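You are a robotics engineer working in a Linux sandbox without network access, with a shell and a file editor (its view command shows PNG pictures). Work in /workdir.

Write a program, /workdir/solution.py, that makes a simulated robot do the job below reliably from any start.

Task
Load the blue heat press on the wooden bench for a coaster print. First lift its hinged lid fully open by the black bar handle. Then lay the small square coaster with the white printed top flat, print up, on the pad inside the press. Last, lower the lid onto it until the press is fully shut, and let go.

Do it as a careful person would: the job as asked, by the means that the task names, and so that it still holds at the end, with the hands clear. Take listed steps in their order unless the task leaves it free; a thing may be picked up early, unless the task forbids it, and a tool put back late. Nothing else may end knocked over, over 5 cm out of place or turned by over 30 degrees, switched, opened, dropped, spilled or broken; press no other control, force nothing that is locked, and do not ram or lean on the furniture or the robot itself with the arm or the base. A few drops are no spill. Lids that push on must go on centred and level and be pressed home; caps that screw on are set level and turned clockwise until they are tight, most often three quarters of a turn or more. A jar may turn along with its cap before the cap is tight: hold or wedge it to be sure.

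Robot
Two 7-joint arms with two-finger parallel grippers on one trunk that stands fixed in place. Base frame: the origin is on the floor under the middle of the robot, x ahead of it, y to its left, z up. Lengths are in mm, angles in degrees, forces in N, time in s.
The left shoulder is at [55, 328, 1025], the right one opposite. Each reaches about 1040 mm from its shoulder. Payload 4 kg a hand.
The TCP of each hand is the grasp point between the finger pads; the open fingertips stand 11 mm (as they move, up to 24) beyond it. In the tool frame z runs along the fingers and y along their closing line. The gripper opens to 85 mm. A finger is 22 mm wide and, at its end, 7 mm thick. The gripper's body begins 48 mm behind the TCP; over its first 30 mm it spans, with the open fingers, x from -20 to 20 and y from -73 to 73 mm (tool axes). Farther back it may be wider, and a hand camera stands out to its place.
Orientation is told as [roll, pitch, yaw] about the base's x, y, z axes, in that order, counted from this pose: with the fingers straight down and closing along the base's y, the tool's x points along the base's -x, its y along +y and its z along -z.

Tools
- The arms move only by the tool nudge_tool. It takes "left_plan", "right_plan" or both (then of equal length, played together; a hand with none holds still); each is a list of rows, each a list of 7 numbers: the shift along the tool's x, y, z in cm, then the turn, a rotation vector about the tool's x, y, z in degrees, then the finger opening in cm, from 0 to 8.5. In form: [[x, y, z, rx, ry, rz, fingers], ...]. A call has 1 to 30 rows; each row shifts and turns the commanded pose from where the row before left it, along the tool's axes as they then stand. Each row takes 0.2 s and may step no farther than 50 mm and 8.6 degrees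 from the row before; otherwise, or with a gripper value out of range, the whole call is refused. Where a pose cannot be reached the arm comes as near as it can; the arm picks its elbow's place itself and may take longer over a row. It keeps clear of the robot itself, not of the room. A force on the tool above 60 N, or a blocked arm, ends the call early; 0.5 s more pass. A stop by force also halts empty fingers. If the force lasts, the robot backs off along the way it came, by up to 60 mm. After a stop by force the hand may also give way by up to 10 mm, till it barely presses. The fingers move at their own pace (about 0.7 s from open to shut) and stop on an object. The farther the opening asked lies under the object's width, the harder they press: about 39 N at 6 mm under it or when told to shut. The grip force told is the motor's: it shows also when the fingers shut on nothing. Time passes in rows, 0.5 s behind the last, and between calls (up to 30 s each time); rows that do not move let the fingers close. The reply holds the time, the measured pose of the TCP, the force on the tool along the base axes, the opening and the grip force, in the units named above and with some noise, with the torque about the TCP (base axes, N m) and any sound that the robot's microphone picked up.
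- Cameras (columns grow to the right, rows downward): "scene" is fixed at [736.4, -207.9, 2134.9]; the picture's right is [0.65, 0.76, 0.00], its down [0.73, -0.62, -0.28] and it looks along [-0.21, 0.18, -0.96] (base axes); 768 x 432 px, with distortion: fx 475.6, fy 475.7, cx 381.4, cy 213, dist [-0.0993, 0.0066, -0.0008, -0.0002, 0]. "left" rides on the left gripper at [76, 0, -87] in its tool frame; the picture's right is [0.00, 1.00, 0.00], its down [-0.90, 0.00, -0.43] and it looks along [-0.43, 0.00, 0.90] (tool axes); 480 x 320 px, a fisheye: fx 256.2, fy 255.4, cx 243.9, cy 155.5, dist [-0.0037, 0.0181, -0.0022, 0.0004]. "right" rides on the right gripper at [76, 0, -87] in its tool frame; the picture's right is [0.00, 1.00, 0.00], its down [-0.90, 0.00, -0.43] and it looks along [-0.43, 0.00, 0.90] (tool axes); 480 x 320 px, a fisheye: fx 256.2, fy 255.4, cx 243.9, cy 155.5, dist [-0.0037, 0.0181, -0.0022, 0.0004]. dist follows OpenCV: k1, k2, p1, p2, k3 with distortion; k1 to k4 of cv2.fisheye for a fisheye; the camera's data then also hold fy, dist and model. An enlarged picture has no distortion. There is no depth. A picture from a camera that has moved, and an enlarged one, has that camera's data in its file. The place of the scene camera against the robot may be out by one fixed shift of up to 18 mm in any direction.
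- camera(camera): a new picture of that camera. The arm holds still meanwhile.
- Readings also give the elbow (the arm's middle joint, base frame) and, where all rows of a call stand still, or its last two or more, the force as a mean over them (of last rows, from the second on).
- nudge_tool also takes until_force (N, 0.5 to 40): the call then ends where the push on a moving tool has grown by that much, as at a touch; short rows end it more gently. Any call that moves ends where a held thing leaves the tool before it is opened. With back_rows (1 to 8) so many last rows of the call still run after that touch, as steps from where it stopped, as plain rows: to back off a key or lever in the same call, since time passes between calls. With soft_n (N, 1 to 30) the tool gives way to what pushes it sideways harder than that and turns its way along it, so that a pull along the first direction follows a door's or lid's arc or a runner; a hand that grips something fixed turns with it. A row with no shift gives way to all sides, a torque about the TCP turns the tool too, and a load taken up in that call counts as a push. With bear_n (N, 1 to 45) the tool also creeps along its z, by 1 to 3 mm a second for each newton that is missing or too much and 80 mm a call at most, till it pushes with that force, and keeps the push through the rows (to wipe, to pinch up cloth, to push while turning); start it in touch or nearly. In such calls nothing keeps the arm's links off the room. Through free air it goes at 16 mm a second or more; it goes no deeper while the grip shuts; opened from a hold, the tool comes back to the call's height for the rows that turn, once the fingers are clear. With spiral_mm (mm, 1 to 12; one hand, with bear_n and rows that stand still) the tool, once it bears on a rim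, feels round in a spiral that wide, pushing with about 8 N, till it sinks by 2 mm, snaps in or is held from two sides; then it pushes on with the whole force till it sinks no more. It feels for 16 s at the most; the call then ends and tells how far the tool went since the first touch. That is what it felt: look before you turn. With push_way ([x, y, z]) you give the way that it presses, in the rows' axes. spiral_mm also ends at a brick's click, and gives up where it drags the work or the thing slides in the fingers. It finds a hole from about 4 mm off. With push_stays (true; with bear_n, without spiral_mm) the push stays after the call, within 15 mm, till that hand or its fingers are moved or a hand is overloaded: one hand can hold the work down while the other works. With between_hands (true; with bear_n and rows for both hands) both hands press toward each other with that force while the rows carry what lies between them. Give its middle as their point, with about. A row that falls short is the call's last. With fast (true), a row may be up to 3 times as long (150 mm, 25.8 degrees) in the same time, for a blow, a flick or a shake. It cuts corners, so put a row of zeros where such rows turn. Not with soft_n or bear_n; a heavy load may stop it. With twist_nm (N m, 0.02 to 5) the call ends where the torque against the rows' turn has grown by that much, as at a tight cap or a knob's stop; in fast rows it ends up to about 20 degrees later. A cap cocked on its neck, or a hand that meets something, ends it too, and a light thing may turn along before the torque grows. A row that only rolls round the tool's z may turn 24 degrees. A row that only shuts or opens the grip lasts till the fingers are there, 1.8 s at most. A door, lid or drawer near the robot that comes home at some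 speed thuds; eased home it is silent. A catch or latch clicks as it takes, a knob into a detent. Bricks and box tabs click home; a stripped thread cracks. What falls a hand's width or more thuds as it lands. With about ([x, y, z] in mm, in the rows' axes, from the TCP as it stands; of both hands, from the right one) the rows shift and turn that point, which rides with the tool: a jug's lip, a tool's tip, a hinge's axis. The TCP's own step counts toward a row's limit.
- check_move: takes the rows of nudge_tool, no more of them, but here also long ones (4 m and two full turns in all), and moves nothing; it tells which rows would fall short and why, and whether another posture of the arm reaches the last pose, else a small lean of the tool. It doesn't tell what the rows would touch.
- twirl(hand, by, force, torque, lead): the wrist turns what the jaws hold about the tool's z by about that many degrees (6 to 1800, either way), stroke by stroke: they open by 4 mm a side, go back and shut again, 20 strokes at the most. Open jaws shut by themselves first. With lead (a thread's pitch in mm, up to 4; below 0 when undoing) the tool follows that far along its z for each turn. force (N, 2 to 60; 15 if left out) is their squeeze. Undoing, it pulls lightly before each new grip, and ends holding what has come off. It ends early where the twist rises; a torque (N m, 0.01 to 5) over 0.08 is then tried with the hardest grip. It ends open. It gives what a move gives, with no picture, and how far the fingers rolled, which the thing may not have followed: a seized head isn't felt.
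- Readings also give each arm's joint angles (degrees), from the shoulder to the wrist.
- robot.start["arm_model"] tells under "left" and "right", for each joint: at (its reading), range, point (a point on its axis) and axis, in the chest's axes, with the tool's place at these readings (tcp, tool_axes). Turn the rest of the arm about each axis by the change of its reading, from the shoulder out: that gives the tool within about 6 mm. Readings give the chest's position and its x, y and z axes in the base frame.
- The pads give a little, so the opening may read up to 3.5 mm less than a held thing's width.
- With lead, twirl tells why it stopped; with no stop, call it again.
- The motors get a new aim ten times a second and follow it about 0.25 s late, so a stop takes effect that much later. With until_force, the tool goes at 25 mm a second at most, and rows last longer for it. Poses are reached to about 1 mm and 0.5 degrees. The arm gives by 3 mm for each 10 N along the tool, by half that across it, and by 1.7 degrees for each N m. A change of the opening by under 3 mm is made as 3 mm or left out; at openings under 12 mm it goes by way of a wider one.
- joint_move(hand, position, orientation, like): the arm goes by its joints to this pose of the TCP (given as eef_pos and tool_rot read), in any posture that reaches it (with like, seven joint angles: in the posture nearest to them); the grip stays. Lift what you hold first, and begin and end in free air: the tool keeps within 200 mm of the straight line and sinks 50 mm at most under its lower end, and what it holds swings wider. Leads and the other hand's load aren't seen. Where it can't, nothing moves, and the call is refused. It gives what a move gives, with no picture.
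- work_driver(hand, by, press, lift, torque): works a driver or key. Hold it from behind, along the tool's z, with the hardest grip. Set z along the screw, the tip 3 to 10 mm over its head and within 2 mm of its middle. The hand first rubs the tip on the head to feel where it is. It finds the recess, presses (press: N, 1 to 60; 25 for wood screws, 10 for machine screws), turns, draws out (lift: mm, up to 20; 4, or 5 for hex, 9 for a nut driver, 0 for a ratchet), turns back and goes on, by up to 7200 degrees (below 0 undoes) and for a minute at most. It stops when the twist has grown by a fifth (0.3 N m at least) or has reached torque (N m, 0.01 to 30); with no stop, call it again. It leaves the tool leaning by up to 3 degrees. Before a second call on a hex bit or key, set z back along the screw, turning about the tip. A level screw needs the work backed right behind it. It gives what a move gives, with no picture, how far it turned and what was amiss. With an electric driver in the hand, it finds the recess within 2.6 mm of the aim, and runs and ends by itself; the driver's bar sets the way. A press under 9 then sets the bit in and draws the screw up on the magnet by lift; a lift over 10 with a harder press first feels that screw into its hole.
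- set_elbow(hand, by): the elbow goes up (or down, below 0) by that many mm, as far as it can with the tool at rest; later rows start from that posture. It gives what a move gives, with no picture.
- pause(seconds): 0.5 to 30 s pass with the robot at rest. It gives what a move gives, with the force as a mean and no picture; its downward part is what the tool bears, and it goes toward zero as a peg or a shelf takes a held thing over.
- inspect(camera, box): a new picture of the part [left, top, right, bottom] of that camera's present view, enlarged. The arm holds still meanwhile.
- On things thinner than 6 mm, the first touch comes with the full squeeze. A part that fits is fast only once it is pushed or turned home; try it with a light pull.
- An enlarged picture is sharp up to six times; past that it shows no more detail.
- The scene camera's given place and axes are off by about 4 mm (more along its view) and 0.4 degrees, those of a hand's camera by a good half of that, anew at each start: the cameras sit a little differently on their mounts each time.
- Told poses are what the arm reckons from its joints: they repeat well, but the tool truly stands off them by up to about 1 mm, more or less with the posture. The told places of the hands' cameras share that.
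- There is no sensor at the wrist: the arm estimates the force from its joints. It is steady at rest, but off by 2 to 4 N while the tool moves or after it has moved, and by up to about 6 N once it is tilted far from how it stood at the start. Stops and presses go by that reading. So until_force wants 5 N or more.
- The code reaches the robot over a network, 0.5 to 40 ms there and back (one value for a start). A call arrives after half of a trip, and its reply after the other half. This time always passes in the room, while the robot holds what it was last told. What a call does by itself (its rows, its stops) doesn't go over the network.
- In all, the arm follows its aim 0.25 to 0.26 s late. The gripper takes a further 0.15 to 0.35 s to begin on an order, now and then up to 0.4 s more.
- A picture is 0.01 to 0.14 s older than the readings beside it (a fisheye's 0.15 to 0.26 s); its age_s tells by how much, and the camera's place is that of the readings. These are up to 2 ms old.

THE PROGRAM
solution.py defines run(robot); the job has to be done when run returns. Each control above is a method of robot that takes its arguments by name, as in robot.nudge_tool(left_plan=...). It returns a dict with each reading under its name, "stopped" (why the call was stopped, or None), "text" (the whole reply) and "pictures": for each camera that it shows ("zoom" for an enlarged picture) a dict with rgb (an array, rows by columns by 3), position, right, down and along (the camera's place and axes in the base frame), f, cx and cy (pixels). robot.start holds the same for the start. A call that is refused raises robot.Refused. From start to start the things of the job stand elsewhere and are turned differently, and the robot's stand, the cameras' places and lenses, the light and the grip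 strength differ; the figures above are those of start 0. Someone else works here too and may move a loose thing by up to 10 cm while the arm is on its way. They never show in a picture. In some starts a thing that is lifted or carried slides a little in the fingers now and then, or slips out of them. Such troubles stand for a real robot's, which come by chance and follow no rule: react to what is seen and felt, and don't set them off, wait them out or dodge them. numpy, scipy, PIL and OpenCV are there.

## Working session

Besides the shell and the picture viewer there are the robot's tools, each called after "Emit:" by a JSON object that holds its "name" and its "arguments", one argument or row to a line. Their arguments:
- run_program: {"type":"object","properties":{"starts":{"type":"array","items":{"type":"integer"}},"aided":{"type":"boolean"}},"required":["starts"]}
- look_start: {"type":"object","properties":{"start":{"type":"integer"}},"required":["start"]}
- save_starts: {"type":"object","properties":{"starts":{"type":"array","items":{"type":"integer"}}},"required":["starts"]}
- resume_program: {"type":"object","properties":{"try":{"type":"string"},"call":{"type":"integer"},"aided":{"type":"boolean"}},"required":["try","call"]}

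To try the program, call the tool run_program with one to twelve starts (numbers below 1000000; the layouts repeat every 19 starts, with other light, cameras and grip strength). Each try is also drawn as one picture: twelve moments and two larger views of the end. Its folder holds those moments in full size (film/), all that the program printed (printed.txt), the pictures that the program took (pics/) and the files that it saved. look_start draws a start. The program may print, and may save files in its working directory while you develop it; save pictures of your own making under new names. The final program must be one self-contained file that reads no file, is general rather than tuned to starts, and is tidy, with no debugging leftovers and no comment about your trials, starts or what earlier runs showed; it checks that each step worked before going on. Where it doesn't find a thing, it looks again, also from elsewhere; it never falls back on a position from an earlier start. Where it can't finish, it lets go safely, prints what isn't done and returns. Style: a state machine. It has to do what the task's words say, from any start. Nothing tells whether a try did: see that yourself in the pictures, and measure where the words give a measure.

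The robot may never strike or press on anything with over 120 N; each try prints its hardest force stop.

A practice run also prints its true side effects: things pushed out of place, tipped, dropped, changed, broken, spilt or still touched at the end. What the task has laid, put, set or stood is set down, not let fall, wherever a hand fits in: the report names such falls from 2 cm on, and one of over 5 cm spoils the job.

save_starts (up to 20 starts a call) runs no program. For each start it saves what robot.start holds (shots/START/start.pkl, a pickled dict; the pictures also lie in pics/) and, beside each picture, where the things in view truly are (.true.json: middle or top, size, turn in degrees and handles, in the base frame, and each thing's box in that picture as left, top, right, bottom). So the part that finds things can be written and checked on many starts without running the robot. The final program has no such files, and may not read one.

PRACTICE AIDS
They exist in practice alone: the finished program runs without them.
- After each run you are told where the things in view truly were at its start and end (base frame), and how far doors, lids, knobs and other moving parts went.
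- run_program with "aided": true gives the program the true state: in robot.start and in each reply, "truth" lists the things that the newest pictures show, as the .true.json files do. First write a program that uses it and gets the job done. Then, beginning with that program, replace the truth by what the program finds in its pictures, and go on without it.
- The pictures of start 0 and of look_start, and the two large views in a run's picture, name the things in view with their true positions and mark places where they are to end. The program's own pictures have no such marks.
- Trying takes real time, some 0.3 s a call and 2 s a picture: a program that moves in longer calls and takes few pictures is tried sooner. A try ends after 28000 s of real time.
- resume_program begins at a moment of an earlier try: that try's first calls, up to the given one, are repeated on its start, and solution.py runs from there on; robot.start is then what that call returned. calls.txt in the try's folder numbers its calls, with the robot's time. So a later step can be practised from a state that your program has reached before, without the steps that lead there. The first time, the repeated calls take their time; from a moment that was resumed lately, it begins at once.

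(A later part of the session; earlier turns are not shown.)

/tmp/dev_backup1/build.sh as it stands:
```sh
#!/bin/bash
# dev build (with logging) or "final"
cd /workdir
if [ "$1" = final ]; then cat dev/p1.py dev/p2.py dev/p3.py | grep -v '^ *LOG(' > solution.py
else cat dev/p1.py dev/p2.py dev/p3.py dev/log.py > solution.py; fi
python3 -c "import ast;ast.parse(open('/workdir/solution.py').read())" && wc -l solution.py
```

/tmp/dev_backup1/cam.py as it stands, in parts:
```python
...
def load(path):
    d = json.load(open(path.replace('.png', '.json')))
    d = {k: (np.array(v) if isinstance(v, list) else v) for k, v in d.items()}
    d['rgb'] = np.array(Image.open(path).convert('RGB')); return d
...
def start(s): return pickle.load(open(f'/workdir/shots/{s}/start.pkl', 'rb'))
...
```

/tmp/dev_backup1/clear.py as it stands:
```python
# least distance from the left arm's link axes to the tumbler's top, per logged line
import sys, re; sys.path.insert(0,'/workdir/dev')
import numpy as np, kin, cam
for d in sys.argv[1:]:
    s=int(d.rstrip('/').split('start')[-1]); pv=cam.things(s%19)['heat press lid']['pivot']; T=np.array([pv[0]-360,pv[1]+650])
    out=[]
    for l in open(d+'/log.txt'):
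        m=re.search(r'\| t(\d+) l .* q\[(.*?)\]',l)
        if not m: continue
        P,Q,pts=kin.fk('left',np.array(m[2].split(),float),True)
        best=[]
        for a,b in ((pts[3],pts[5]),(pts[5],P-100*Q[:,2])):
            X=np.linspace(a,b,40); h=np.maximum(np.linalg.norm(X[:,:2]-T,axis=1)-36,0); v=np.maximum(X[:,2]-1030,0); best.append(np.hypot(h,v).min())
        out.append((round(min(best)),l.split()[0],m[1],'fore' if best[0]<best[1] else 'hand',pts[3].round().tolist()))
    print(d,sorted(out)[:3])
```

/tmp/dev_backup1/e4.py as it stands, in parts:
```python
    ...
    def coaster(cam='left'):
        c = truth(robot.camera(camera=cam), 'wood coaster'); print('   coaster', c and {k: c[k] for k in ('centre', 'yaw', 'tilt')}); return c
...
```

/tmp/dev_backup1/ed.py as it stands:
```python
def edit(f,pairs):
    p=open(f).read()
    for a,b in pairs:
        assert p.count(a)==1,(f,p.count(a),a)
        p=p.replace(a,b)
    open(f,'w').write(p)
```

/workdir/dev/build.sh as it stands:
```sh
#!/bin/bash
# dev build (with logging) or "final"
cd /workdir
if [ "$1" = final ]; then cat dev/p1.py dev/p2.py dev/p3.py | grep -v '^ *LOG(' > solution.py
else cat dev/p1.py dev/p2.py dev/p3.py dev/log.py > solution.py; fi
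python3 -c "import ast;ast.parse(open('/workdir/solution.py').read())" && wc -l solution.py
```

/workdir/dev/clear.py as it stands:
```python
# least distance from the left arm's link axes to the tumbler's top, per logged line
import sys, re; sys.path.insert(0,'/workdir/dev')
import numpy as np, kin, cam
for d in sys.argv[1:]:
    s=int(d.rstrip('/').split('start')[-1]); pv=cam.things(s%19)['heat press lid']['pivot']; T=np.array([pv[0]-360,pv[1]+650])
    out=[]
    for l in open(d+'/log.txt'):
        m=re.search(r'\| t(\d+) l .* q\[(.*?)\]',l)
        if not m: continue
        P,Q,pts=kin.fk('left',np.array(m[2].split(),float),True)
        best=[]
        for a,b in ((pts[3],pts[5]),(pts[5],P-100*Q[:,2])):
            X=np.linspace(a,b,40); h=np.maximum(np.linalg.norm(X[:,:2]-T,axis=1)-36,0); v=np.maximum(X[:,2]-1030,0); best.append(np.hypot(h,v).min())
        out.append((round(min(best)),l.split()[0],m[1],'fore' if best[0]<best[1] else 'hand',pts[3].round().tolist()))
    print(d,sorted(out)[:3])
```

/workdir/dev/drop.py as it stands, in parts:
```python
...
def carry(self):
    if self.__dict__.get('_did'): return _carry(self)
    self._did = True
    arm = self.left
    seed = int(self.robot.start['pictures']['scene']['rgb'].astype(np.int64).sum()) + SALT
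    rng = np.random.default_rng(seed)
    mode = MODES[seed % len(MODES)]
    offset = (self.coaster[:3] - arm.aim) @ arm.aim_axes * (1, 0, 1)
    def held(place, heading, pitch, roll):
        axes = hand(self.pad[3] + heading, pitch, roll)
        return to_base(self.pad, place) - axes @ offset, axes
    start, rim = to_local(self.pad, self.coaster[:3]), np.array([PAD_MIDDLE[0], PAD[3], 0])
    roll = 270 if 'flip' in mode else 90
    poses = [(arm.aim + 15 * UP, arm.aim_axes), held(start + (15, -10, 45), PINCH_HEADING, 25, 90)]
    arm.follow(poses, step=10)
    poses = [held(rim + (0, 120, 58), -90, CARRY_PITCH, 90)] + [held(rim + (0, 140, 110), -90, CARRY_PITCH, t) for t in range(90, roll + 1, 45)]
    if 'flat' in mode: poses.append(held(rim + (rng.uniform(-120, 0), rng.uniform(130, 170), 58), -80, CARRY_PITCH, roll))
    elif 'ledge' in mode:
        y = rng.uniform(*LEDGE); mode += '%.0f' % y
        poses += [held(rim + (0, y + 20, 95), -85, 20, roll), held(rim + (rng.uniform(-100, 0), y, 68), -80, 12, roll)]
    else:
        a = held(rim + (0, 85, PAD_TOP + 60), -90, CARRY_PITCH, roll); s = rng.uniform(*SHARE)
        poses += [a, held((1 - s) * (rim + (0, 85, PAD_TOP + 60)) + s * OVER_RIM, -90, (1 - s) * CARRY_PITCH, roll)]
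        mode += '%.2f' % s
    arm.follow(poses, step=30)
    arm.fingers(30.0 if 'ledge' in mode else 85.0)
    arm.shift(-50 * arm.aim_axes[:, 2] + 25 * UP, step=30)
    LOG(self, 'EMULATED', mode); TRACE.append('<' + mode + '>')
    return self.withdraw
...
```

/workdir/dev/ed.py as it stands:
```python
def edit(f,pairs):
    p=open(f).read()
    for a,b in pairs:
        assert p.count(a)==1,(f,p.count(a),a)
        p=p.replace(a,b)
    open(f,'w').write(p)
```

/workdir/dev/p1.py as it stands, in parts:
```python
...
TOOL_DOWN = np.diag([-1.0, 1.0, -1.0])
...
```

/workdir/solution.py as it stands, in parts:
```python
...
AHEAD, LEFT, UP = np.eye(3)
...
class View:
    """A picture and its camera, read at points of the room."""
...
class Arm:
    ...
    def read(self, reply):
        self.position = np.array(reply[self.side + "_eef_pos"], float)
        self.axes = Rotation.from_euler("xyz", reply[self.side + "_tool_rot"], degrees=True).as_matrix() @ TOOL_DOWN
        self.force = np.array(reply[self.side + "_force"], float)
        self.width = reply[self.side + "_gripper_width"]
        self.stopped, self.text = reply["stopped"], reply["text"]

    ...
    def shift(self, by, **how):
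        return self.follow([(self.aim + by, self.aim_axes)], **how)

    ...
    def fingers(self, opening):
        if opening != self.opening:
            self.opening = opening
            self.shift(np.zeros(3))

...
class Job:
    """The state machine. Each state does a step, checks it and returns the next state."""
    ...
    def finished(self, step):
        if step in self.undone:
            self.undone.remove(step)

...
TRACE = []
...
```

View /tmp/m.png

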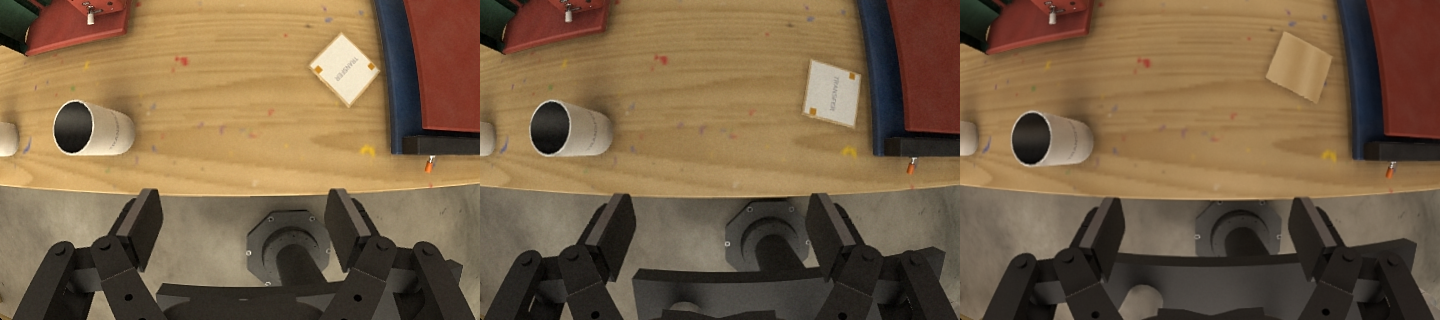

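```bash
cd /workdir; python3 - <<'E'
import sys; sys.path.insert(0,'dev')
from ed import edit
edit('dev/drop.py',[('''        y = rng.uniform(*LEDGE); mode += '%.0f' % y
        poses += [held(rim + (0, y + 20, 95), -85, 20, roll), held(rim + (rng.uniform(-100, 0), y, 68), -80, 12, roll)]
''','''        a = np.radians(self.coaster[3] - 25); e = 50 * (abs(np.cos(a)) + abs(np.sin(a)))
        poses += [held(rim + (0, 120, 42 + e * .57), -90, 35, roll), held(rim + (0, LEDGE + e * .82, 42 + e * .57), -90, 35, roll)]
'''),
("    arm.fingers(30.0 if 'ledge' in mode else 85.0)\n    arm.shift(-50 * arm.aim_axes[:, 2] + 25 * UP, step=30)\n","    arm.fingers(85.0 if 'ledge' not in mode else 50.0)\n    arm.shift(-45 * arm.aim_axes[:, 2], step=45)\n")])
E
dev/build.sh; (echo "MODES=['ledge','flipledge']; SALT=0; SHARE=(0.1,0.7); LEDGE=2"; cat dev/drop.py) >> solution.py
```

```text
1071 solution.py
```

Emit:
{"name": "run_program", "arguments": {
  "starts": [1,4],
  "aided": true
}}

```text
start 1: the program ran to its end; ended at 297 s after 155 calls; force stops 0; side effects: none; picture: runs/028_start1/film.png
truly, at the start (base frame, mm): heat press lid middle [662.0, -200.0, 1024.0], turned to -0.0 degrees (shut 0.0, open 60.0); wood coaster middle [634.0, 240.0, 902.0], turned -172.0 degrees; steel tumbler middle [510.0, 450.0, 965.0], turned 0.0 degrees; heat press power switch middle [453.0, -80.0, 948.0], turned to -20.0 degrees (shut -20.0, open 20.0); heat press middle [700.0, -200.0, 975.0], turned -90.0 degrees; tumbler press power switch middle [713.0, 495.0, 959.0], turned to -20.0 degrees (shut -20.0, open 20.0)
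truly, at the end (base frame, mm): heat press lid middle [662.0, -200.0, 1025.0], turned to 0.1 degrees (shut 0.0, open 60.0); wood coaster middle [651.0, -192.0, 994.0], turned 130.0 degrees; heat press pad top [650.0, -200.0, 992.0], turned -90.0 degrees; heat press power switch middle [453.0, -80.0, 948.0], turned to -20.0 degrees (shut -20.0, open 20.0); steel tumbler middle [510.0, 450.0, 965.0], turned 0.0 degrees; heat press middle [700.0, -200.0, 975.0], turned -90.0 degrees
truly, parts that move: heat press lid turns from 0 (shut) to 60 (open) degrees: -0 at the start, -0 to 60 on the way, 0.1 at the end; heat press power switch turns from -20 (shut) to 20 (open) degrees: -20 at the start, -20 to -20 on the way, -20 at the end; tumbler press power switch turns from -20 (shut) to 20 (open) degrees: -20 at the start, -20 to -20 on the way, -20 at the end; resin cabinet top drawer slides from 0 (shut) to 380 (open) mm: 0 at the start, 0 to 0 on the way, 0 at the end
Done: the coaster lies on the pad and the press is shut.
get_ready locate_press measure_hinge open_lid check_pad survey inspect slide inspect pinch put_back withdraw check_pad survey inspect slide inspect pinch carry <ledge> withdraw check_pad survey inspect slide inspect pinch carry lay withdraw check_pad centre check_pad shut_lid

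start 4: the program ran to its end; ended at 262 s after 127 calls; force stops 0; side effects: none; picture: runs/028_start4/film.png
truly, at the start (base frame, mm): heat press lid middle [612.0, -250.0, 1024.0], turned to -0.0 degrees (shut 0.0, open 60.0); wood coaster middle [487.0, 34.0, 902.0], turned 81.0 degrees; steel tumbler middle [460.0, 400.0, 965.0], turned 0.0 degrees; heat press power switch middle [403.0, -130.0, 948.0], turned to -20.0 degrees (shut -20.0, open 20.0); heat press middle [650.0, -250.0, 975.0], turned -90.0 degrees; tumbler press power switch middle [663.0, 445.0, 959.0], turned to -20.0 degrees (shut -20.0, open 20.0); steel tumbler middle [460.0, 700.0, 965.0], turned 0.0 degrees; tumbler press middle [740.0, 532.0, 975.0], turned -90.0 degrees
truly, at the end (base frame, mm): heat press lid middle [612.0, -250.0, 1025.0], turned to 0.1 degrees (shut 0.0, open 60.0); wood coaster middle [601.0, -254.0, 994.0], turned 57.0 degrees; heat press pad top [600.0, -250.0, 992.0], turned -90.0 degrees; steel tumbler middle [460.0, 400.0, 965.0], turned 0.0 degrees; heat press power switch middle [403.0, -130.0, 948.0], turned to -20.0 degrees (shut -20.0, open 20.0); heat press middle [650.0, -250.0, 975.0], turned -90.0 degrees; tumbler press power switch middle [663.0, 445.0, 959.0], turned to -20.0 degrees (shut -20.0, open 20.0)
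truly, parts that move: heat press lid turns from 0 (shut) to 60 (open) degrees: -0 at the start, -0 to 60 on the way, 0.1 at the end; heat press power switch turns from -20 (shut) to 20 (open) degrees: -20 at the start, -20 to -20 on the way, -20 at the end; tumbler press power switch turns from -20 (shut) to 20 (open) degrees: -20 at the start, -20 to -20 on the way, -20 at the end; resin cabinet top drawer slides from 0 (shut) to 380 (open) mm: 0 at the start, 0 to 0 on the way, 0 at the end
Done: the coaster lies on the pad and the press is shut.
get_ready locate_press measure_hinge open_lid check_pad survey inspect slide inspect pinch carry <flipledge> withdraw check_pad survey inspect slide inspect pinch carry lay withdraw check_pad centre check_pad shut_lid
```

```bash
cd /workdir; cat dev/e12.py; for r in 027_start0 028_start1 026_start5; do sed -n '/^pinch/,/^inspect/p' runs/$r/log.txt | grep "^seen\|^edge \[" | head -2 | cut -c1-100; done; python3 dev/clear.py runs/028_*
```

```text
def run(robot):
    print(robot.start['left_joint angles'], robot.start['right_joint angles'], robot.start['right_elbow'])
    for pos, pitch, like in (((373, 336, 1280), 65, [0, 10, 0, 85, 0, 70, -15]), ((373.4, 335.6, 1279.6), 65, [0, 10, 0, 85, 0, 70, -15]), ((373, 336, 1280), 65, None), ((400, 336, 1300), 65, [0, 10, 0, 85, 0, 70, -15])):
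        a = Rotation.from_matrix(hand(0, pitch, 0) @ TOOL_DOWN.T).as_euler("xyz", degrees=True)
        try:
            r = robot.joint_move(hand='left', position=list(pos), orientation=a.tolist(), **({'like': like} if like else {})); print('ok', pos, r['left_joint angles'], r['t']); break
        except robot.Refused as e: print('refused', pos, e)
seen [466.2 314.0 904.7 70.1] | t89 l p[401 408 1041] F[-2 0 0] w30.0 q[-80 48 -29 112 -50 87 -121] 
edge [454.4 314.1 899.7 -0.0] coaster [523.7 259.6 904.7 69.6] | t116 l p[496 233 1190] F[0 1 0] w85
seen [413.2 244.6 904.4 8.1] | t89 l p[351 339 1042] F[2 -2 0] w30.0 q[-88 48 -38 128 -49 76 -115] 
edge [405.8 244.0 899.4 0.2] coaster [483.6 234.8 904.4 9.4] | t115 l p[446 232 1189] F[0 0 1] w85.2
seen [364.1 276.8 904.2 23.6] | t85 l p[299 371 1041] F[4 -1 0] w29.9 q[-102 51 -44 126 -37 78 -123]
edge [356.2 231.8 899.2 -0.2] coaster [438.5 219.4 904.2 21.4] | t112 l p[394 232 1189] F[0 1 2] w84
runs/028_start1 [(81, 'down', '240', 'fore', [433.0, 430.0, 1193.0]), (92, 'lay', '236', 'fore', [422.0, 434.0, 1212.0]), (92, 'leg', '236', 'fore', [422.0, 434.0, 1212.0])]
runs/028_start4 [(99, 'down', '206', 'fore', [436.0, 382.0, 1205.0]), (105, 'SHORT', '78', 'hand', [152.0, 381.0, 1432.0]), (105, 'coaster', '78', 'hand', [152.0, 381.0, 1432.0])]
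```

```bash
cd /workdir; python3 - <<'E'
import sys,pickle,base64,zlib; sys.path.insert(0,'dev')
import cam
s=cam.start(2); s={k:v for k,v in s.items() if k!='truth'}; s['pictures']={k:v for k,v in s['pictures'].items() if k!='scene'}
blob=base64.b64encode(zlib.compress(pickle.dumps((s,cam.load('runs/018_start2/pics/031_left.png'))))).decode()
open('/tmp/resume_tail.py','w').write('''

def run(robot):
    import pickle, base64, zlib
    first, pic = pickle.loads(zlib.decompress(base64.b64decode("%s")))
    now = robot.start; robot.start = first
    job = Job(robot)
    for arm in (job.left, job.right):
        arm.read(now); arm.aim, arm.aim_axes = arm.position, arm.axes
    job.press = np.array([700.3, -249.2, 900.0, 0.0]); job.pad = job.press.copy(); job.lid = 60.0; job.handled = True
    job.finished("open the lid")
    job.first_view = View(pic, 85, job.left.mount_error)
    job.get_ready = job.check_pad
    job.run(); print(' '.join(TRACE))
'''%blob)
E
dev/build.sh; cat /tmp/resume_tail.py >> solution.py
```

```text
1071 solution.py
```

Emit:
{"name": "resume_program", "arguments": {
  "try": "018_start2",
  "call": 62
}}

```text
start 2: the program ran to its end; ended at 436 s after 150 calls; force stops 0; side effects: none; picture: runs/029_start2/film.png
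truly, at the start (base frame, mm): heat press lid middle [662.0, -250.0, 1024.0], turned to -0.0 degrees (shut 0.0, open 60.0); wood coaster middle [637.0, 282.0, 902.0], turned 22.0 degrees; steel tumbler middle [510.0, 400.0, 965.0], turned 0.0 degrees; heat press power switch middle [453.0, -130.0, 948.0], turned to -20.0 degrees (shut -20.0, open 20.0); heat press middle [700.0, -250.0, 975.0], turned -90.0 degrees; tumbler press power switch middle [713.0, 445.0, 959.0], turned to -20.0 degrees (shut -20.0, open 20.0); steel tumbler middle [510.0, 700.0, 965.0], turned 0.0 degrees
truly, at the end (base frame, mm): heat press lid middle [662.0, -250.0, 1025.0], turned to 0.1 degrees (shut 0.0, open 60.0); wood coaster middle [650.0, -253.0, 994.0], turned -148.0 degrees; heat press pad top [650.0, -250.0, 992.0], turned -90.0 degrees; heat press power switch middle [453.0, -130.0, 948.0], turned to -20.0 degrees (shut -20.0, open 20.0); steel tumbler middle [510.0, 400.0, 965.0], turned 0.0 degrees; heat press middle [700.0, -250.0, 975.0], turned -90.0 degrees
truly, parts that move: heat press lid turns from 0 (shut) to 60 (open) degrees: -0 at the start, -0 to 60 on the way, 0.1 at the end; heat press power switch turns from -20 (shut) to 20 (open) degrees: -20 at the start, -20 to -20 on the way, -20 at the end; tumbler press power switch turns from -20 (shut) to 20 (open) degrees: -20 at the start, -20 to -20 on the way, -20 at the end; tumbler press clamp turns from 0 (shut) to 100 (open) degrees: 100 at the start, 100 to 100 on the way, 100 at the end; resin cabinet top drawer slides from 0 (shut) to 380 (open) mm: 0 at the start, 0 to 0 on the way, 0 at the end
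Done: the coaster lies on the pad and the press is shut.
check_pad survey inspect survey inspect slide flatten survey inspect slide flatten survey inspect slide flatten survey inspect slide inspect pinch carry withdraw check_pad survey inspect slide inspect pinch carry lay withdraw check_pad centre check_pad shut_lid
```

```bash
cd /workdir; sed -n '1,/^pinch/p' runs/029_start2/log.txt | grep "^patch\|^coaster\|^edge\|^touch\|^yaw\|SHORT\|^leg\|^drawn\|!" | grep -v "force on the tool changed" | cut -c1-130; sed -n '/^carry/,/^inspect/p' runs/029_start2/log.txt | head -14 | cut -c1-140; cd runs/029_start2/pics; ls *_left.png | head -12 | tr '\n' ' '
```

```text
edge [407.3 181.7 900.0 -0.1] coaster None | t143 l p[444 181 1190] F[0 -1 3] w85.1 q[-2 -2 -30 88 11 72 -30] 
edge [407.3 181.7 900.0 -0.1] coaster None | t147 l p[444 451 1191] F[-1 -1 2] w85.1 q[-18 -5 7 90 -10 72 26] 
edge [407.3 181.7 900.0 -0.1] coaster [503.1 -29.9 905.0 77.7] | t151 l p[443 34 1191] F[0 0 2] w85.1 q[21 13 -38 73 30 83 -58] 
coaster None | t153 l p[502 -30 1095] F[-1 -1 3] w0.0 q[25 40 -38 47 24 97 -51] 
     ! t156 left hand out of reach, approached as far as the arm can: row 3 (row 3: joint 6 at its end (1 is at the shoulder); sho
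SHORT [0.4 0.8 -7.8] [0.0 0.0 -0.2] | t156 l p[504 -29 1182] F[1 -1 2] w85.1 q[36 43 -17 17 14 118 -42] 
edge [407.3 181.7 900.0 -0.1] coaster None | t159 l p[444 180 1190] F[1 -3 0] w85.1 q[16 -2 -14 88 12 73 -31] 
edge [407.3 181.7 900.0 -0.1] coaster None | t161 l p[443 452 1190] F[1 -3 2] w85.1 q[-2 -6 22 90 -8 72 24] 
edge [407.3 181.7 900.0 -0.1] coaster [503.0 -29.7 905.0 77.6] | t166 l p[442 33 1190] F[0 -1 0] w85.1 q[31 12 -25 73 26 82 -56] 
coaster [498.2 -31.2 905.0 76.8] | t168 l p[502 -31 1094] F[0 -4 3] w0.0 q[29 38 -25 47 15 95 -47] 
yaw 105 [-1.0 34.0 41.9 22.0 109.8] | t168 l p[502 -31 1094] F[0 -4 3] w0.0 q[29 38 -25 47 15 95 -47] 
touch 926.1 | t182 l p[514 -31 950] F[-1 1 8] w0.0 q[37 40 -3 67 2 72 -144] 
SHORT [-0.1 0.5 -22.4] [0.1 -0.6 -0.0] | t187 l p[500 49 925] F[0 -2 2] w0.0 q[30 34 -3 83 2 61 -138] 
drawn [-13.9 78.8 0.0] | t187 l p[500 49 925] F[0 -2 2] w0.0 q[30 34 -3 83 2 61 -138] 
edge [407.3 181.7 900.0 -0.1] coaster [500.0 -41.1 905.0 81.8] | t194 l p[443 182 1190] F[1 -1 2] w85.1 q[21 -3 -8 88 12 73 -31] 
coaster [498.9 -27.1 905.0 80.5] | t196 l p[500 -42 1095] F[1 -2 3] w0.0 q[34 37 -16 46 10 94 -45] 
yaw 105 [-6.0 39.0 36.0 25.0 109.8] | t196 l p[500 -42 1095] F[1 -2 3] w0.0 q[34 37 -16 46 10 94 -45] 
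touch 925.5 | t208 l p[515 -28 950] F[0 0 6] w0.0 q[40 40 4 67 -3 72 -141] 
SHORT [1.1 0.6 -18.1] [-0.0 0.3 -0.1] | t213 l p[503 52 929] F[0 -2 2] w0.0 q[35 33 5 83 -3 62 -134] 
drawn [-13.9 78.8 0.0] | t213 l p[503 52 929] F[0 -2 2] w0.0 q[35 33 5 83 -3 62 -134] 
edge [407.3 181.7 900.0 -0.1] coaster [496.5 -36.7 905.0 83.8] | t221 l p[443 182 1190] F[0 -3 2] w85.1 q[28 -3 -2 88 12 73 -31] 
coaster [497.6 -21.7 905.0 83.5] | t224 l p[497 -35 1097] F[0 -2 2] w0.0 q[37 36 -7 47 4 95 -42] 
yaw 105 [-6.0 43.0 35.0 26.0 110.8] | t224 l p[497 -35 1097] F[0 -2 2] w0.0 q[37 36 -7 47 4 95 -42] 
touch 924.1 | t238 l p[514 -22 948] F[-1 1 7] w0.0 q[44 40 14 67 -10 73 -136] 
SHORT [-1.5 -0.8 -20.7] [0.0 0.0 0.0] | t242 l p[499 56 925] F[1 0 1] w0.0 q[40 34 14 83 -9 63 -129] 
drawn [-13.9 78.8 0.0] | t242 l p[499 56 925] F[1 0 1] w0.0 q[40 34 14 83 -9 63 -129] 
edge [407.3 181.7 900.0 -0.1] coaster [496.2 -17.0 905.0 -2.0] | t249 l p[443 181 1189] F[2 -3 3] w85.1 q[37 -3 6 88 13 73 -32] 
coaster [498.2 -21.1 905.0 -1.5] | t252 l p[496 -18 1095] F[1 -1 2] w0.0 q[39 36 2 47 -1 97 -38] 
yaw 90 [-16.0 38.0 41.0 15.0 107.0] | t252 l p[496 -18 1095] F[1 -1 2] w0.0 q[39 36 2 47 -1 97 -38] 
touch 904.7 | t266 l p[515 -22 929] F[-2 0 7] w0.0 q[47 41 19 70 -13 70 -119] 
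coaster [497.2 -18.1 905.0 -1.4] | t266 l p[515 -22 929] F[-2 0 7] w0.0 q[47 41 19 70 -13 70 -119] 
leg [-43.6 143.5 -0.0] offset [18.0 -3.9 -0.0] | t266 l p[515 -22 929] F[-2 0 7] w0.0 q[47 41 19 70 -13 70 -119] 
coaster [454.7 123.9 904.7 -1.0] | t270 l p[472 120 929] F[1 -5 6] w0.0 q[40 27 20 96 -11 58 -107] 
leg [-36.4 117.8 -0.0] offset [18.2 -4.2 0.0] | t270 l p[472 120 929] F[1 -5 6] w0.0 q[40 27 20 96 -11 58 -107] 
coaster [418.5 242.4 904.7 -2.5] | t274 l p[436 239 929] F[1 -7 10] w0.0 q[30 18 22 110 -9 52 -94] 
coaster [418.1 244.2 904.7 -2.3] | t280 l p[419 242 1094] F[1 -2 -1] w0.0 q[24 8 13 90 -2 83 -12] 
edge [407.7 244.3 899.7 0.0] | t280 l p[419 242 1094] F[1 -2 -1] w0.0 q[24 8 13 90 -2 83 -12] 
carry | t298 l p[380 281 902] F[1 -4 5] w4.8 q[-78 74 -35 130 -52 52 -96] 
leg | t300 l p[398 266 970] F[0 -3 4] w5.3 q[-73 35 -43 134 -59 50 -121] 
     ! t302 stopped in row 8 (left hand): the held thing left the tool; the commanded pose is now the measured one
leg | t302 l p[553 134 978] F[0 -3 4] w0.0 q[-34 40 -40 103 -50 45 -151] stopped in row 8 (left hand): the held thing left the tool; the com
withdraw | t302 l p[553 134 978] F[0 -3 4] w0.0 q[-34 40 -40 103 -50 45 -151] stopped in row 8 (left hand): the held thing left the tool; th
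back | t306 l p[373 336 1230] F[1 -3 2] w0.0 q[-102 24 -59 114 -60 95 -142] 
check_pad | t315 l p[373 336 1279] F[0 -3 4] w0.0 q[-10 -14 -4 80 -3 89 5] 
pad [699.1 -248.5 899.7 0.1] | t316 r p[430 -229 1250] F[-2 1 0] w85.1 q[-15 -14 -28 89 2 70 -15] 
on pad None | t316 r p[430 -229 1250] F[-2 1 0] w85.1 q[-15 -14 -28 89 2 70 -15] 
survey | t316 r p[430 -229 1250] F[-2 1 0] w85.1 q[-15 -14 -28 89 2 70 -15] 
edge [407.7 244.3 899.7 0.0] coaster [542.4 84.5 904.7 1.7] | t318 l p[444 180 1190] F[-1 -1 3] w85.1 q[-2 -2 -31 87 11 73 -30] 
inspect | t318 l p[444 180 1190] F[-1 -1 3] w85.1 q[-2 -2 -31 87 11 73 -30] 
carry | t360 l p[378 282 902] F[0 -3 4] w5.3 q[-78 74 -35 130 -51 52 -97] 
leg | t362 l p[396 268 970] F[1 -2 0] w4.8 q[-73 35 -43 134 -58 50 -121] 
086_left.png 089_left.png 091_left.png 093_left.png 097_left.png 099_left.png 102_left.png 104_left.png 115_left.png 117_left.png 128_left.png 130_left.png 
```

```bash
cd /workdir; grep -n "" runs/029_start2/calls.txt | sed -n '76,90p' | tr '\n' ';'; cat > dev/e13.py <<'E'

def run(robot):
    now = robot.start
    axes = Rotation.from_euler("xyz", now["left_tool_rot"], degrees=True).as_matrix() @ TOOL_DOWN
    print(now['left_eef_pos'], now['left_force'])
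    way = np.array(WAY, float); n = int(np.linalg.norm(way) / STEP)
    rows = [[0, 0, 0, 0, 0, 0, 0]] * 4 + [list(way / n @ axes / 10) + [0, 0, 0, 0]] * n
    r = robot.nudge_tool(left_plan=rows[:30], bear_n=BEAR, push_way=(-UP @ axes).tolist())
    print(r['left_eef_pos'], r['left_force'], r['stopped'])
    r = robot.nudge_tool(left_plan=[list(40 * UP @ axes / 10) + [0, 0, 0, 0]] * 4)
E
(cat dev/p1.py; echo "WAY=(-14,79,0); STEP=4; BEAR=15"; cat dev/e13.py) > solution.py
```

```text
76:76 161.4 s nudge_tool;77:77 161.4 s camera;78:78 166.1 s nudge_tool;79:79 166.1 s camera;80:80 168.2 s nudge_tool;81:81 168.2 s camera;82:82 173.2 s nudge_tool;83:83 175.2 s nudge_tool;84:84 181.3 s nudge_tool;85:85 182.0 s nudge_tool;86:86 186.6 s nudge_tool;87:87 187.9 s nudge_tool;88:88 189.8 s nudge_tool;89:89 193.6 s nudge_tool;90:90 193.6 s camera;
```

```bash
cd /workdir; ls; ls dev; cat dev/build.sh; cat dev/e13.py; wc -l dev/p*.py
```

```text
dev
pics
runs
shots
solution.py
start0
base.py
build.sh
cam.py
clear.py
drop.py
e1.py
e10.py
e11.py
e12.py
e13.py
e2.py
e3.py
e4.py
e5.py
e6.py
e7.py
e8.py
e9.py
ed.py
kin.py
log.py
mont.py
off.py
p1.py
p2.py
p3.py
summ.py
#!/bin/bash
# dev build (with logging) or "final"
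cd /workdir
if [ "$1" = final ]; then cat dev/p1.py dev/p2.py dev/p3.py | grep -v '^ *LOG(' > solution.py
else cat dev/p1.py dev/p2.py dev/p3.py dev/log.py > solution.py; fi
python3 -c "import ast;ast.parse(open('/workdir/solution.py').read())" && wc -l solution.py

def run(robot):
    now = robot.start
    axes = Rotation.from_euler("xyz", now["left_tool_rot"], degrees=True).as_matrix() @ TOOL_DOWN
    print(now['left_eef_pos'], now['left_force'])
    way = np.array(WAY, float); n = int(np.linalg.norm(way) / STEP)
    rows = [[0, 0, 0, 0, 0, 0, 0]] * 4 + [list(way / n @ axes / 10) + [0, 0, 0, 0]] * n
    r = robot.nudge_tool(left_plan=rows[:30], bear_n=BEAR, push_way=(-UP @ axes).tolist())
    print(r['left_eef_pos'], r['left_force'], r['stopped'])
    r = robot.nudge_tool(left_plan=[list(40 * UP @ axes / 10) + [0, 0, 0, 0]] * 4)
  364 dev/p1.py
  117 dev/p2.py
  558 dev/p3.py
 1039 total
```

```bash
cd /workdir; cat dev/p1.py
```

```text
"""Loads a heat press: opens its lid, lays the coaster on its pad and shuts the lid.

The right hand works the lid and watches the pad. The left hand slides the coaster until it
overhangs the bench, pinches it by its faces, lays it on the pad and slides it to the middle.
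Lengths are in mm, angles in degrees. A pose is (x, y, z, yaw) in the base frame.
"""
import cv2
import numpy as np
from scipy.optimize import minimize
from scipy.spatial.transform import Rotation

AHEAD, LEFT, UP = np.eye(3)
TOOL_DOWN = np.diag([-1.0, 1.0, -1.0])
OPEN, SHUT = 85.0, 0.0

# The press in its own frame: on the bench under its middle, x toward its hinge.
HINGE = np.array([170.0, 0.0, 150.0])
BAR = np.array([-150.0, 0.0, 213.0])
BAR_RADIUS = 12.0
POST_X, POST_Y = -156.0, 85.0
LID_TOP, LID_RIM, LID_FRONT, LID_HALF = 140.0, 127.0, -179.0, 152.0
LABEL = (-39.0, 0.5, -138.5, -40.0)
PAD = (-195.0, 103.0, -157.0, 157.0)
PAD_TOP = 92.0
LID_OPEN = 60.0

# The coaster in its own frame: in the middle of its top.
THICKNESS = 5.0
COASTER_HALF, PRINT_HALF = 50.0, 46.5
TAPES = np.array([[-40.0, 31.0, 0.0], [40.0, -31.0, 0.0]])

# Tints: weights on the logarithms of red, green and blue, so a colour cast drops out of a contrast.
BLUE = np.array([-1.0, 0.0, 1.0])
YELLOW = np.array([0.0, 1.0, -1.0])
RED = np.array([1.0, -1.0, 0.0])
PALE = np.array([0.0, 0.0, 1.0])
WARM, BLACK = -BLUE, -PALE
WOOD = np.array([1.5, 0.0, -0.7])
LIGHT = np.array([1.0, 0.0, 0.0])
PLYWOOD = np.array([0.5, 0.5, 2.0])


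# ---------------------------------------------------------------- geometry

def unit(v):
    return v / np.linalg.norm(v, axis=-1, keepdims=True)


def yawed(angle):
    c, s = np.cos(np.radians(angle)), np.sin(np.radians(angle))
    return np.array([[c, -s, 0.0], [s, c, 0.0], [0.0, 0.0, 1.0]])


def pitched(angle):
    c, s = np.cos(np.radians(angle)), np.sin(np.radians(angle))
    return np.array([[c, 0.0, s], [0.0, 1.0, 0.0], [-s, 0.0, c]])


def to_base(pose, points):
    return np.asarray(points, float) @ yawed(pose[3]).T + pose[:3]


def moved(pose, by):
    """The pose shifted along its own axes."""
    return np.append(to_base(pose, by), pose[3])


def to_local(pose, points):
    return (np.asarray(points, float) - pose[:3]) @ yawed(pose[3])


def on_lid(points, angle):
    """Where points of the shut lid are, in the press's frame, with the lid raised by angle."""
    return (np.asarray(points, float) - HINGE) @ pitched(angle).T + HINGE


def grid(xs, ys):
    x, y = np.meshgrid(xs, ys, indexing="ij")
    return np.stack([x, y, np.zeros(x.shape)], -1)


# ---------------------------------------------------------------- pictures

class View:
    """A picture and its camera, read at points of the room."""

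    def __init__(self, picture, opening=None, mount_error=(0, 0, 0)):
        self.lens = picture
        self.axes = np.array([picture["right"], picture["down"], picture["along"]], float)
        self.eye = picture["position"] + mount_error @ self.axes
        self.log = np.log(cv2.GaussianBlur(np.asarray(picture["rgb"], np.float32), (0, 0), 0.7) + 8)
        if opening is not None:
            self.blank_fingers(opening)

    def blank_fingers(self, opening):
        """Blanks what a hand's own fingers and knuckles cover in its camera's picture."""
        rows, columns = np.indices(self.log.shape[:2])
        aside = np.abs(columns - self.lens["cx"]) / self.lens["f"]
        below = (rows - self.lens["cy"]) / self.lens["f"]
        inner, outer = (opening / 2 - 4) / 125, (opening / 2 + 16) / 115
        self.log[(aside > inner) & ((below > 0.26) | ((below > 0.08) & (aside < outer)))] = np.nan

    def pixels(self, points):
        x, y, z = np.moveaxis((points - self.eye) @ self.axes.T, -1, 0)
        k = self.lens.get("dist", np.zeros(5))
        if self.lens.get("model") == "fisheye":
            r = np.hypot(x, y) + 1e-9
            t = np.arctan2(r, z)
            scale = t * (1 + k[0] * t**2 + k[1] * t**4 + k[2] * t**6 + k[3] * t**8) / r
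            u, v, seen = x * scale, y * scale, t < 1.25
        else:
            x, y = x / np.maximum(z, 1.0), y / np.maximum(z, 1.0)
            r2 = x * x + y * y
            scale = 1 + k[0] * r2 + k[1] * r2**2 + k[4] * r2**3
            u = x * scale + 2 * k[2] * x * y + k[3] * (r2 + 2 * x * x)
            v = y * scale + k[2] * (r2 + 2 * y * y) + 2 * k[3] * x * y
            seen = r2 < 2
        u = self.lens["cx"] + self.lens["f"] * u
        v = self.lens["cy"] + self.lens.get("fy", self.lens["f"]) * v
        return np.where(seen[..., None], np.stack([u, v], -1), -99)

    def colours(self, points):
        """Logarithmic colours at a two-dimensional array of points; NaN where nothing is seen."""
        return cv2.remap(self.log, self.pixels(points).astype(np.float32), None, cv2.INTER_LINEAR,
                         borderMode=cv2.BORDER_CONSTANT, borderValue=(np.nan,) * 3)

    def ray(self, pixel):
        """The direction in which a pixel looks."""
        way = self.axes[2]
        for _ in range(30):
            miss = (pixel - self.pixels(self.eye + 100 * way)) / self.lens["f"]
            way = unit(way + 0.4 * miss @ self.axes[:2])
        return way

    def contrast(self, outline, reach):
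        """How much stronger its tint is inside than outside, at each point of an outline."""
        points, outward, *tints = outline
        step = np.reshape(reach, (-1, 1, 1)) * outward
        inside, outside = np.split(self.colours(np.concatenate([points - step, points + step])), 2)
        return np.max([((inside - outside) * tint).sum(-1) for tint in tints], axis=0)


# An outline stacks points on a thing's borders, their outward normals and their tints, one or a choice of several.

def border(a, b, outward, tint, count=12):
    points = np.linspace(a, b, 2 * count + 1)[1::2]
    return np.stack(np.broadcast_arrays(points, outward, tint))


def rectangle(x0, x1, y0, y1, z, tint, count=12):
    return np.hstack([border((x0, y0, z), (x0, y1, z), -AHEAD, tint, count),
                      border((x1, y0, z), (x1, y1, z), AHEAD, tint, count),
                      border((x0, y0, z), (x1, y0, z), -LEFT, tint, count),
                      border((x0, y1, z), (x1, y1, z), LEFT, tint, count)])


def rod(a, b, eye, count):
    """The two sides of a black rod of the handle, as seen from eye."""
    across = unit(np.cross(b - a, a - eye))
    return np.hstack([border(a + BAR_RADIUS * way, b + BAR_RADIUS * way, way, BLACK, count)
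                      for way in (across, -across)])


def placed(outline, pose):
    return np.stack([to_base(pose, outline[0]), outline[1] @ yawed(pose[3]).T, *outline[2:]])


LID_OUTLINE = np.hstack([
    rectangle(*LABEL, LID_TOP, YELLOW, 6),
    border((LID_FRONT, -130, LID_RIM), (LID_FRONT, 130, LID_RIM), -AHEAD, BLUE),
    border((-160, -LID_HALF, LID_RIM), (80, -LID_HALF, LID_RIM), -LEFT, BLUE),
    border((-160, LID_HALF, LID_RIM), (80, LID_HALF, LID_RIM), LEFT, BLUE)])
PAD_OUTLINE = rectangle(*PAD, PAD_TOP, RED)
PRINT_OUTLINE = rectangle(-PRINT_HALF, PRINT_HALF, -PRINT_HALF, PRINT_HALF, 0, PALE)
PRINT_ON_RIM = rectangle(-PRINT_HALF, PRINT_HALF, -PRINT_HALF, PRINT_HALF, 0, BLUE)
BACK_OUTLINE = np.stack(np.broadcast_arrays(
    *rectangle(-COASTER_HALF, COASTER_HALF, -COASTER_HALF, COASTER_HALF, 0, PLYWOOD), 1.5 * WARM))


def fingertip_outline(opening):
    """The dark pads of the open fingers and the grey strips on their sides, in the tool frame."""
    parts = []
    for side in (1, -1):
        pad, inner, outer = side * (opening / 2 + np.array([0.0, 1.3, 7.3]))
        parts += [border((-11, pad, -24), (-11, pad, 4), -AHEAD, -LIGHT, 8),
                  border((-7, pad, 11), (7, pad, 11), UP, -LIGHT, 6),
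                  border((9, pad, 9.5), (9, outer, 9.5), UP, -LIGHT, 4),
                  border((11, inner, -25), (11, inner, 5), -side * LEFT, LIGHT, 8),
                  border((11, outer, -25), (11, outer, -10), side * LEFT, LIGHT, 4),
                  border((11, inner, -26.5), (11, outer, -26.5), -UP, LIGHT, 4)]
    return np.hstack(parts)


def handle_outline(view, press, angle):
    eye = to_local(press, view.eye)
    parts = [rod(*on_lid([BAR - 70 * LEFT, BAR + 70 * LEFT], angle), eye, 12)]
    for y in (-POST_Y, POST_Y):
        post = [(POST_X, y, LID_TOP + 8), (POST_X, y, BAR[2] - 25)]
        parts.append(rod(*on_lid(post, angle), eye, 3))
    return placed(np.hstack(parts), press)


def press_outline(view, press):
    return np.hstack([placed(LID_OUTLINE, press), handle_outline(view, press, 0)])


def match(view, outline, reach):
    return np.tanh(np.nan_to_num(view.contrast(outline, reach)) / 0.6).mean()


def support(view, outline):
    """The share of an outline's part in view that the picture bears out; 0 if too little is in view."""
    contrast = view.contrast(outline, 2.5 * pixel_size(view, outline))
    seen = ~np.isnan(contrast)
    return (contrast[seen] > 0.2).mean() if seen.mean() > 0.33 else 0.0


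def pixel_size(view, outline):
    return np.linalg.norm(outline[0].mean(0) - view.eye) / view.lens["f"]


def fit(view, outline_at, guess, steps, close=False):
    """Refines guess until outline_at(guess) lies on the picture's borders. A step of 0 holds a value."""
    best = np.array(guess, float)
    moves = np.diag(np.array(steps, float))[np.flatnonzero(steps)]
    pixel = pixel_size(view, outline_at(best))
    stages = [(1.0, (3, 6, 10, 16)), (0.4, (pixel, 2 * pixel, 4 * pixel)), (0.15, (pixel, 1.8 * pixel))]
    for size, reach in stages[1:] if close else stages:
        simplex = size * np.vstack([np.zeros(len(moves)), np.eye(len(moves))])
        found = minimize(lambda x: -match(view, outline_at(best + x @ moves), reach), simplex[0],
                         method="Nelder-Mead", options={"initial_simplex": simplex, "xatol": 0.02, "fatol": 1e-3})
        best = best + found.x @ moves
    return best


def find_mount_error(view, position, axes, opening):
    """How far a hand's camera sits from its told place, in its own axes, by the hand's fingertips."""
    points, outward, tints = fingertip_outline(opening)

    def outline_at(shift):
        return np.stack([(points + shift) @ axes.T + position, outward @ axes.T, tints])
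    guesses = [(x, y, z) for x in range(-8, 9, 2) for y in range(-8, 9) for z in (-5, 0, 5)]
    guess = max(guesses, key=lambda shift: match(view, outline_at(shift), (1, 2, 3)))
    shift = fit(view, outline_at, guess, (3, 3, 4), close=True)
    return -view.axes @ axes @ shift if support(view, outline_at(shift)) > 0.45 else np.zeros(3)


def find_press(view):
    """The pose of the shut press, searched along the ray through its yellow label; or None."""
    yellow = (view.log @ YELLOW > 1.0) & (view.log @ RED < 0.4)
    _, _, stats, middles = cv2.connectedComponentsWithStats(yellow.astype(np.uint8))
    areas = stats[1:, cv2.CC_STAT_AREA]
    label = np.array([np.mean(LABEL[:2]), np.mean(LABEL[2:]), LID_TOP])
    for blob in np.argsort(-areas)[:3]:
        ray = view.ray(middles[blob + 1])
        guesses = [np.append(view.eye + distance * ray - yawed(yaw) @ label, yaw)
                   for distance in np.geomspace(200, 2000, 70) for yaw in range(-36, 37, 6)]
        guess = max(guesses, key=lambda pose: match(view, press_outline(view, pose), (6, 12, 18)))
        press = refit_press(view, guess)
        if press is not None:
            return press
    return None


def refit_press(view, guess):
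    press = fit(view, lambda pose: press_outline(view, pose), guess, (8, 8, 12, 2))
    return press if support(view, press_outline(view, press)) > 0.7 else None


def refit_pad(view, guess):
    """The pose of the open press by its red pad; or None."""
    press = fit(view, lambda pose: placed(PAD_OUTLINE, pose), guess, (6, 6, 0, 1))
    return press if support(view, placed(PAD_OUTLINE, press)) > 0.55 else None


def find_lid_angle(view, press):
    """How far the lid is raised, by its handle; or None."""
    def outline_at(angle):
        return handle_outline(view, press, angle[0])
    guess = max(np.arange(-1.0, LID_OPEN + 3), key=lambda angle: match(view, outline_at([angle]), (4, 8)))
    angle = fit(view, outline_at, [guess], [1.0])
    return angle[0] if support(view, outline_at(angle)) > 0.65 else None


def find_bench_edge(view, near, spread):
    """The pose of the bench's front edge, x toward the bench, within spread of the pose near; or None."""
    def pose_at(values):
        return moved(near, values[0] * AHEAD) + (0, 0, 0, values[1])

    def outline_at(values, tint=WOOD):
        return placed(border(-250 * LEFT, 250 * LEFT, -AHEAD, tint, 60), pose_at(values))
    guesses = [(shift, turn) for shift in np.arange(-spread, spread + 1, 3.0) for turn in range(-4, 5)]
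    guess = max(guesses, key=lambda values: match(view, outline_at(values, WARM), (4, 8, 12)))
    values = fit(view, outline_at, guess, (3, 1), close=True)
    return pose_at(values) if support(view, outline_at(values)) > 0.5 else None


def find_print(view, near, spread):
    """The pose of the coaster's printed top, level with the pose near and within spread of it; or None."""
    for guess in [near, *pale_squares(view, near[:3], spread)]:
        coaster = fit(view, lambda pose: placed(PRINT_OUTLINE, pose), guess, (4, 4, 0, 4))
        nearby = [moved(coaster, by) for by in grid(*[np.arange(-4, 5, 2)] * 2).reshape(-1, 3)]
        coaster = max(nearby, key=lambda pose: match(view, placed(PRINT_ON_RIM, pose), (1, 2, 3)))
        coaster = fit(view, lambda pose: placed(PRINT_ON_RIM, pose), coaster, (3, 3, 0, 3), close=True)
        if support(view, placed(PRINT_OUTLINE, coaster)) > 0.6 and shows_print(view, coaster):
            return coaster
    return None


def find_back(view, near, spread):
    """The pose of the coaster where it lies print down, showing its plain wooden back; or None."""
    for guess in [near, *pale_squares(view, near[:3], spread)]:
        coaster = fit(view, lambda pose: placed(BACK_OUTLINE, pose), guess, (4, 4, 0, 4))
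        if support(view, placed(BACK_OUTLINE, coaster)) > 0.75:
            return coaster
    return None


def find_newcomer(before, after, middle, spread):
    """The middle of the largest patch, level with middle, that has turned paler between two pictures; or None."""
    cell = 4.0
    points = grid(*[np.arange(-spread, spread, cell)] * 2) + middle
    change = (after.colours(points) - before.colours(points)) @ PALE
    paler = (change - np.nanmedian(change) > 0.1).astype(np.uint8)
    paler = cv2.morphologyEx(paler, cv2.MORPH_OPEN, np.ones((5, 5), np.uint8))
    count, labels, stats, _ = cv2.connectedComponentsWithStats(paler)
    if count < 2:
        return None
    return points[labels == 1 + stats[1:, cv2.CC_STAT_AREA].argmax()].mean(0)


def pale_squares(view, middle, spread):
    """Rough poses of the patches that look most like a pale square of the coaster's size, the best first."""
    cell, half = 3.0, 23
    span = np.arange(-int(spread / cell) - half, int(spread / cell) + half + 1) * cell
    points = grid(span, span) + middle
    pale = view.colours(points) @ PALE
    if np.isnan(pale).all():
        return
    ground, white = np.nanpercentile(pale, (30, 99))
    pale = np.maximum(np.nan_to_num(pale, nan=(ground + white) / 2), ground).astype(np.float32)
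    patch = grid(*[np.arange(-half, half + 1) * cell] * 2)
    yaws = np.arange(0, 90, 7.5)
    squares = [(np.abs(patch @ yawed(yaw)).max(-1) < PRINT_HALF).astype(np.float32) for yaw in yaws]
    scores = np.array([cv2.matchTemplate(pale, square, cv2.TM_CCOEFF_NORMED) for square in squares])
    for _ in range(5):
        k, i, j = np.unravel_index(scores.argmax(), scores.shape)
        if scores[k, i, j] < 0.3:
            return
        scores[:, max(i - 12, 0):i + 13, max(j - 12, 0):j + 13] = 0
        yield np.append(points[i + half, j + half], yaws[k])


def shows_print(view, coaster):
    """Whether the square is evenly white, with an orange tape where the print has one in view."""
    sheet = view.colours(to_base(coaster, grid(*[np.linspace(-32, 32, 9)] * 2))).reshape(-1, 3)
    sheet = sheet[~np.isnan(sheet).any(1)]
    if len(sheet) < 15:
        return False
    white = np.percentile(sheet, 70, axis=0)
    plain = (np.abs((sheet - white) @ WARM) < 0.2) & ((sheet - white) @ PALE > -0.6)
    tapes = view.colours(to_base(coaster, [TAPES, TAPES @ yawed(90)])) - white
    orange = (tapes @ WARM > 0.5) & (tapes[..., 0] > -0.6)
    return plain.mean() > 0.7 and (orange.any() or np.isnan(tapes).all((1, 2)).any())
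```

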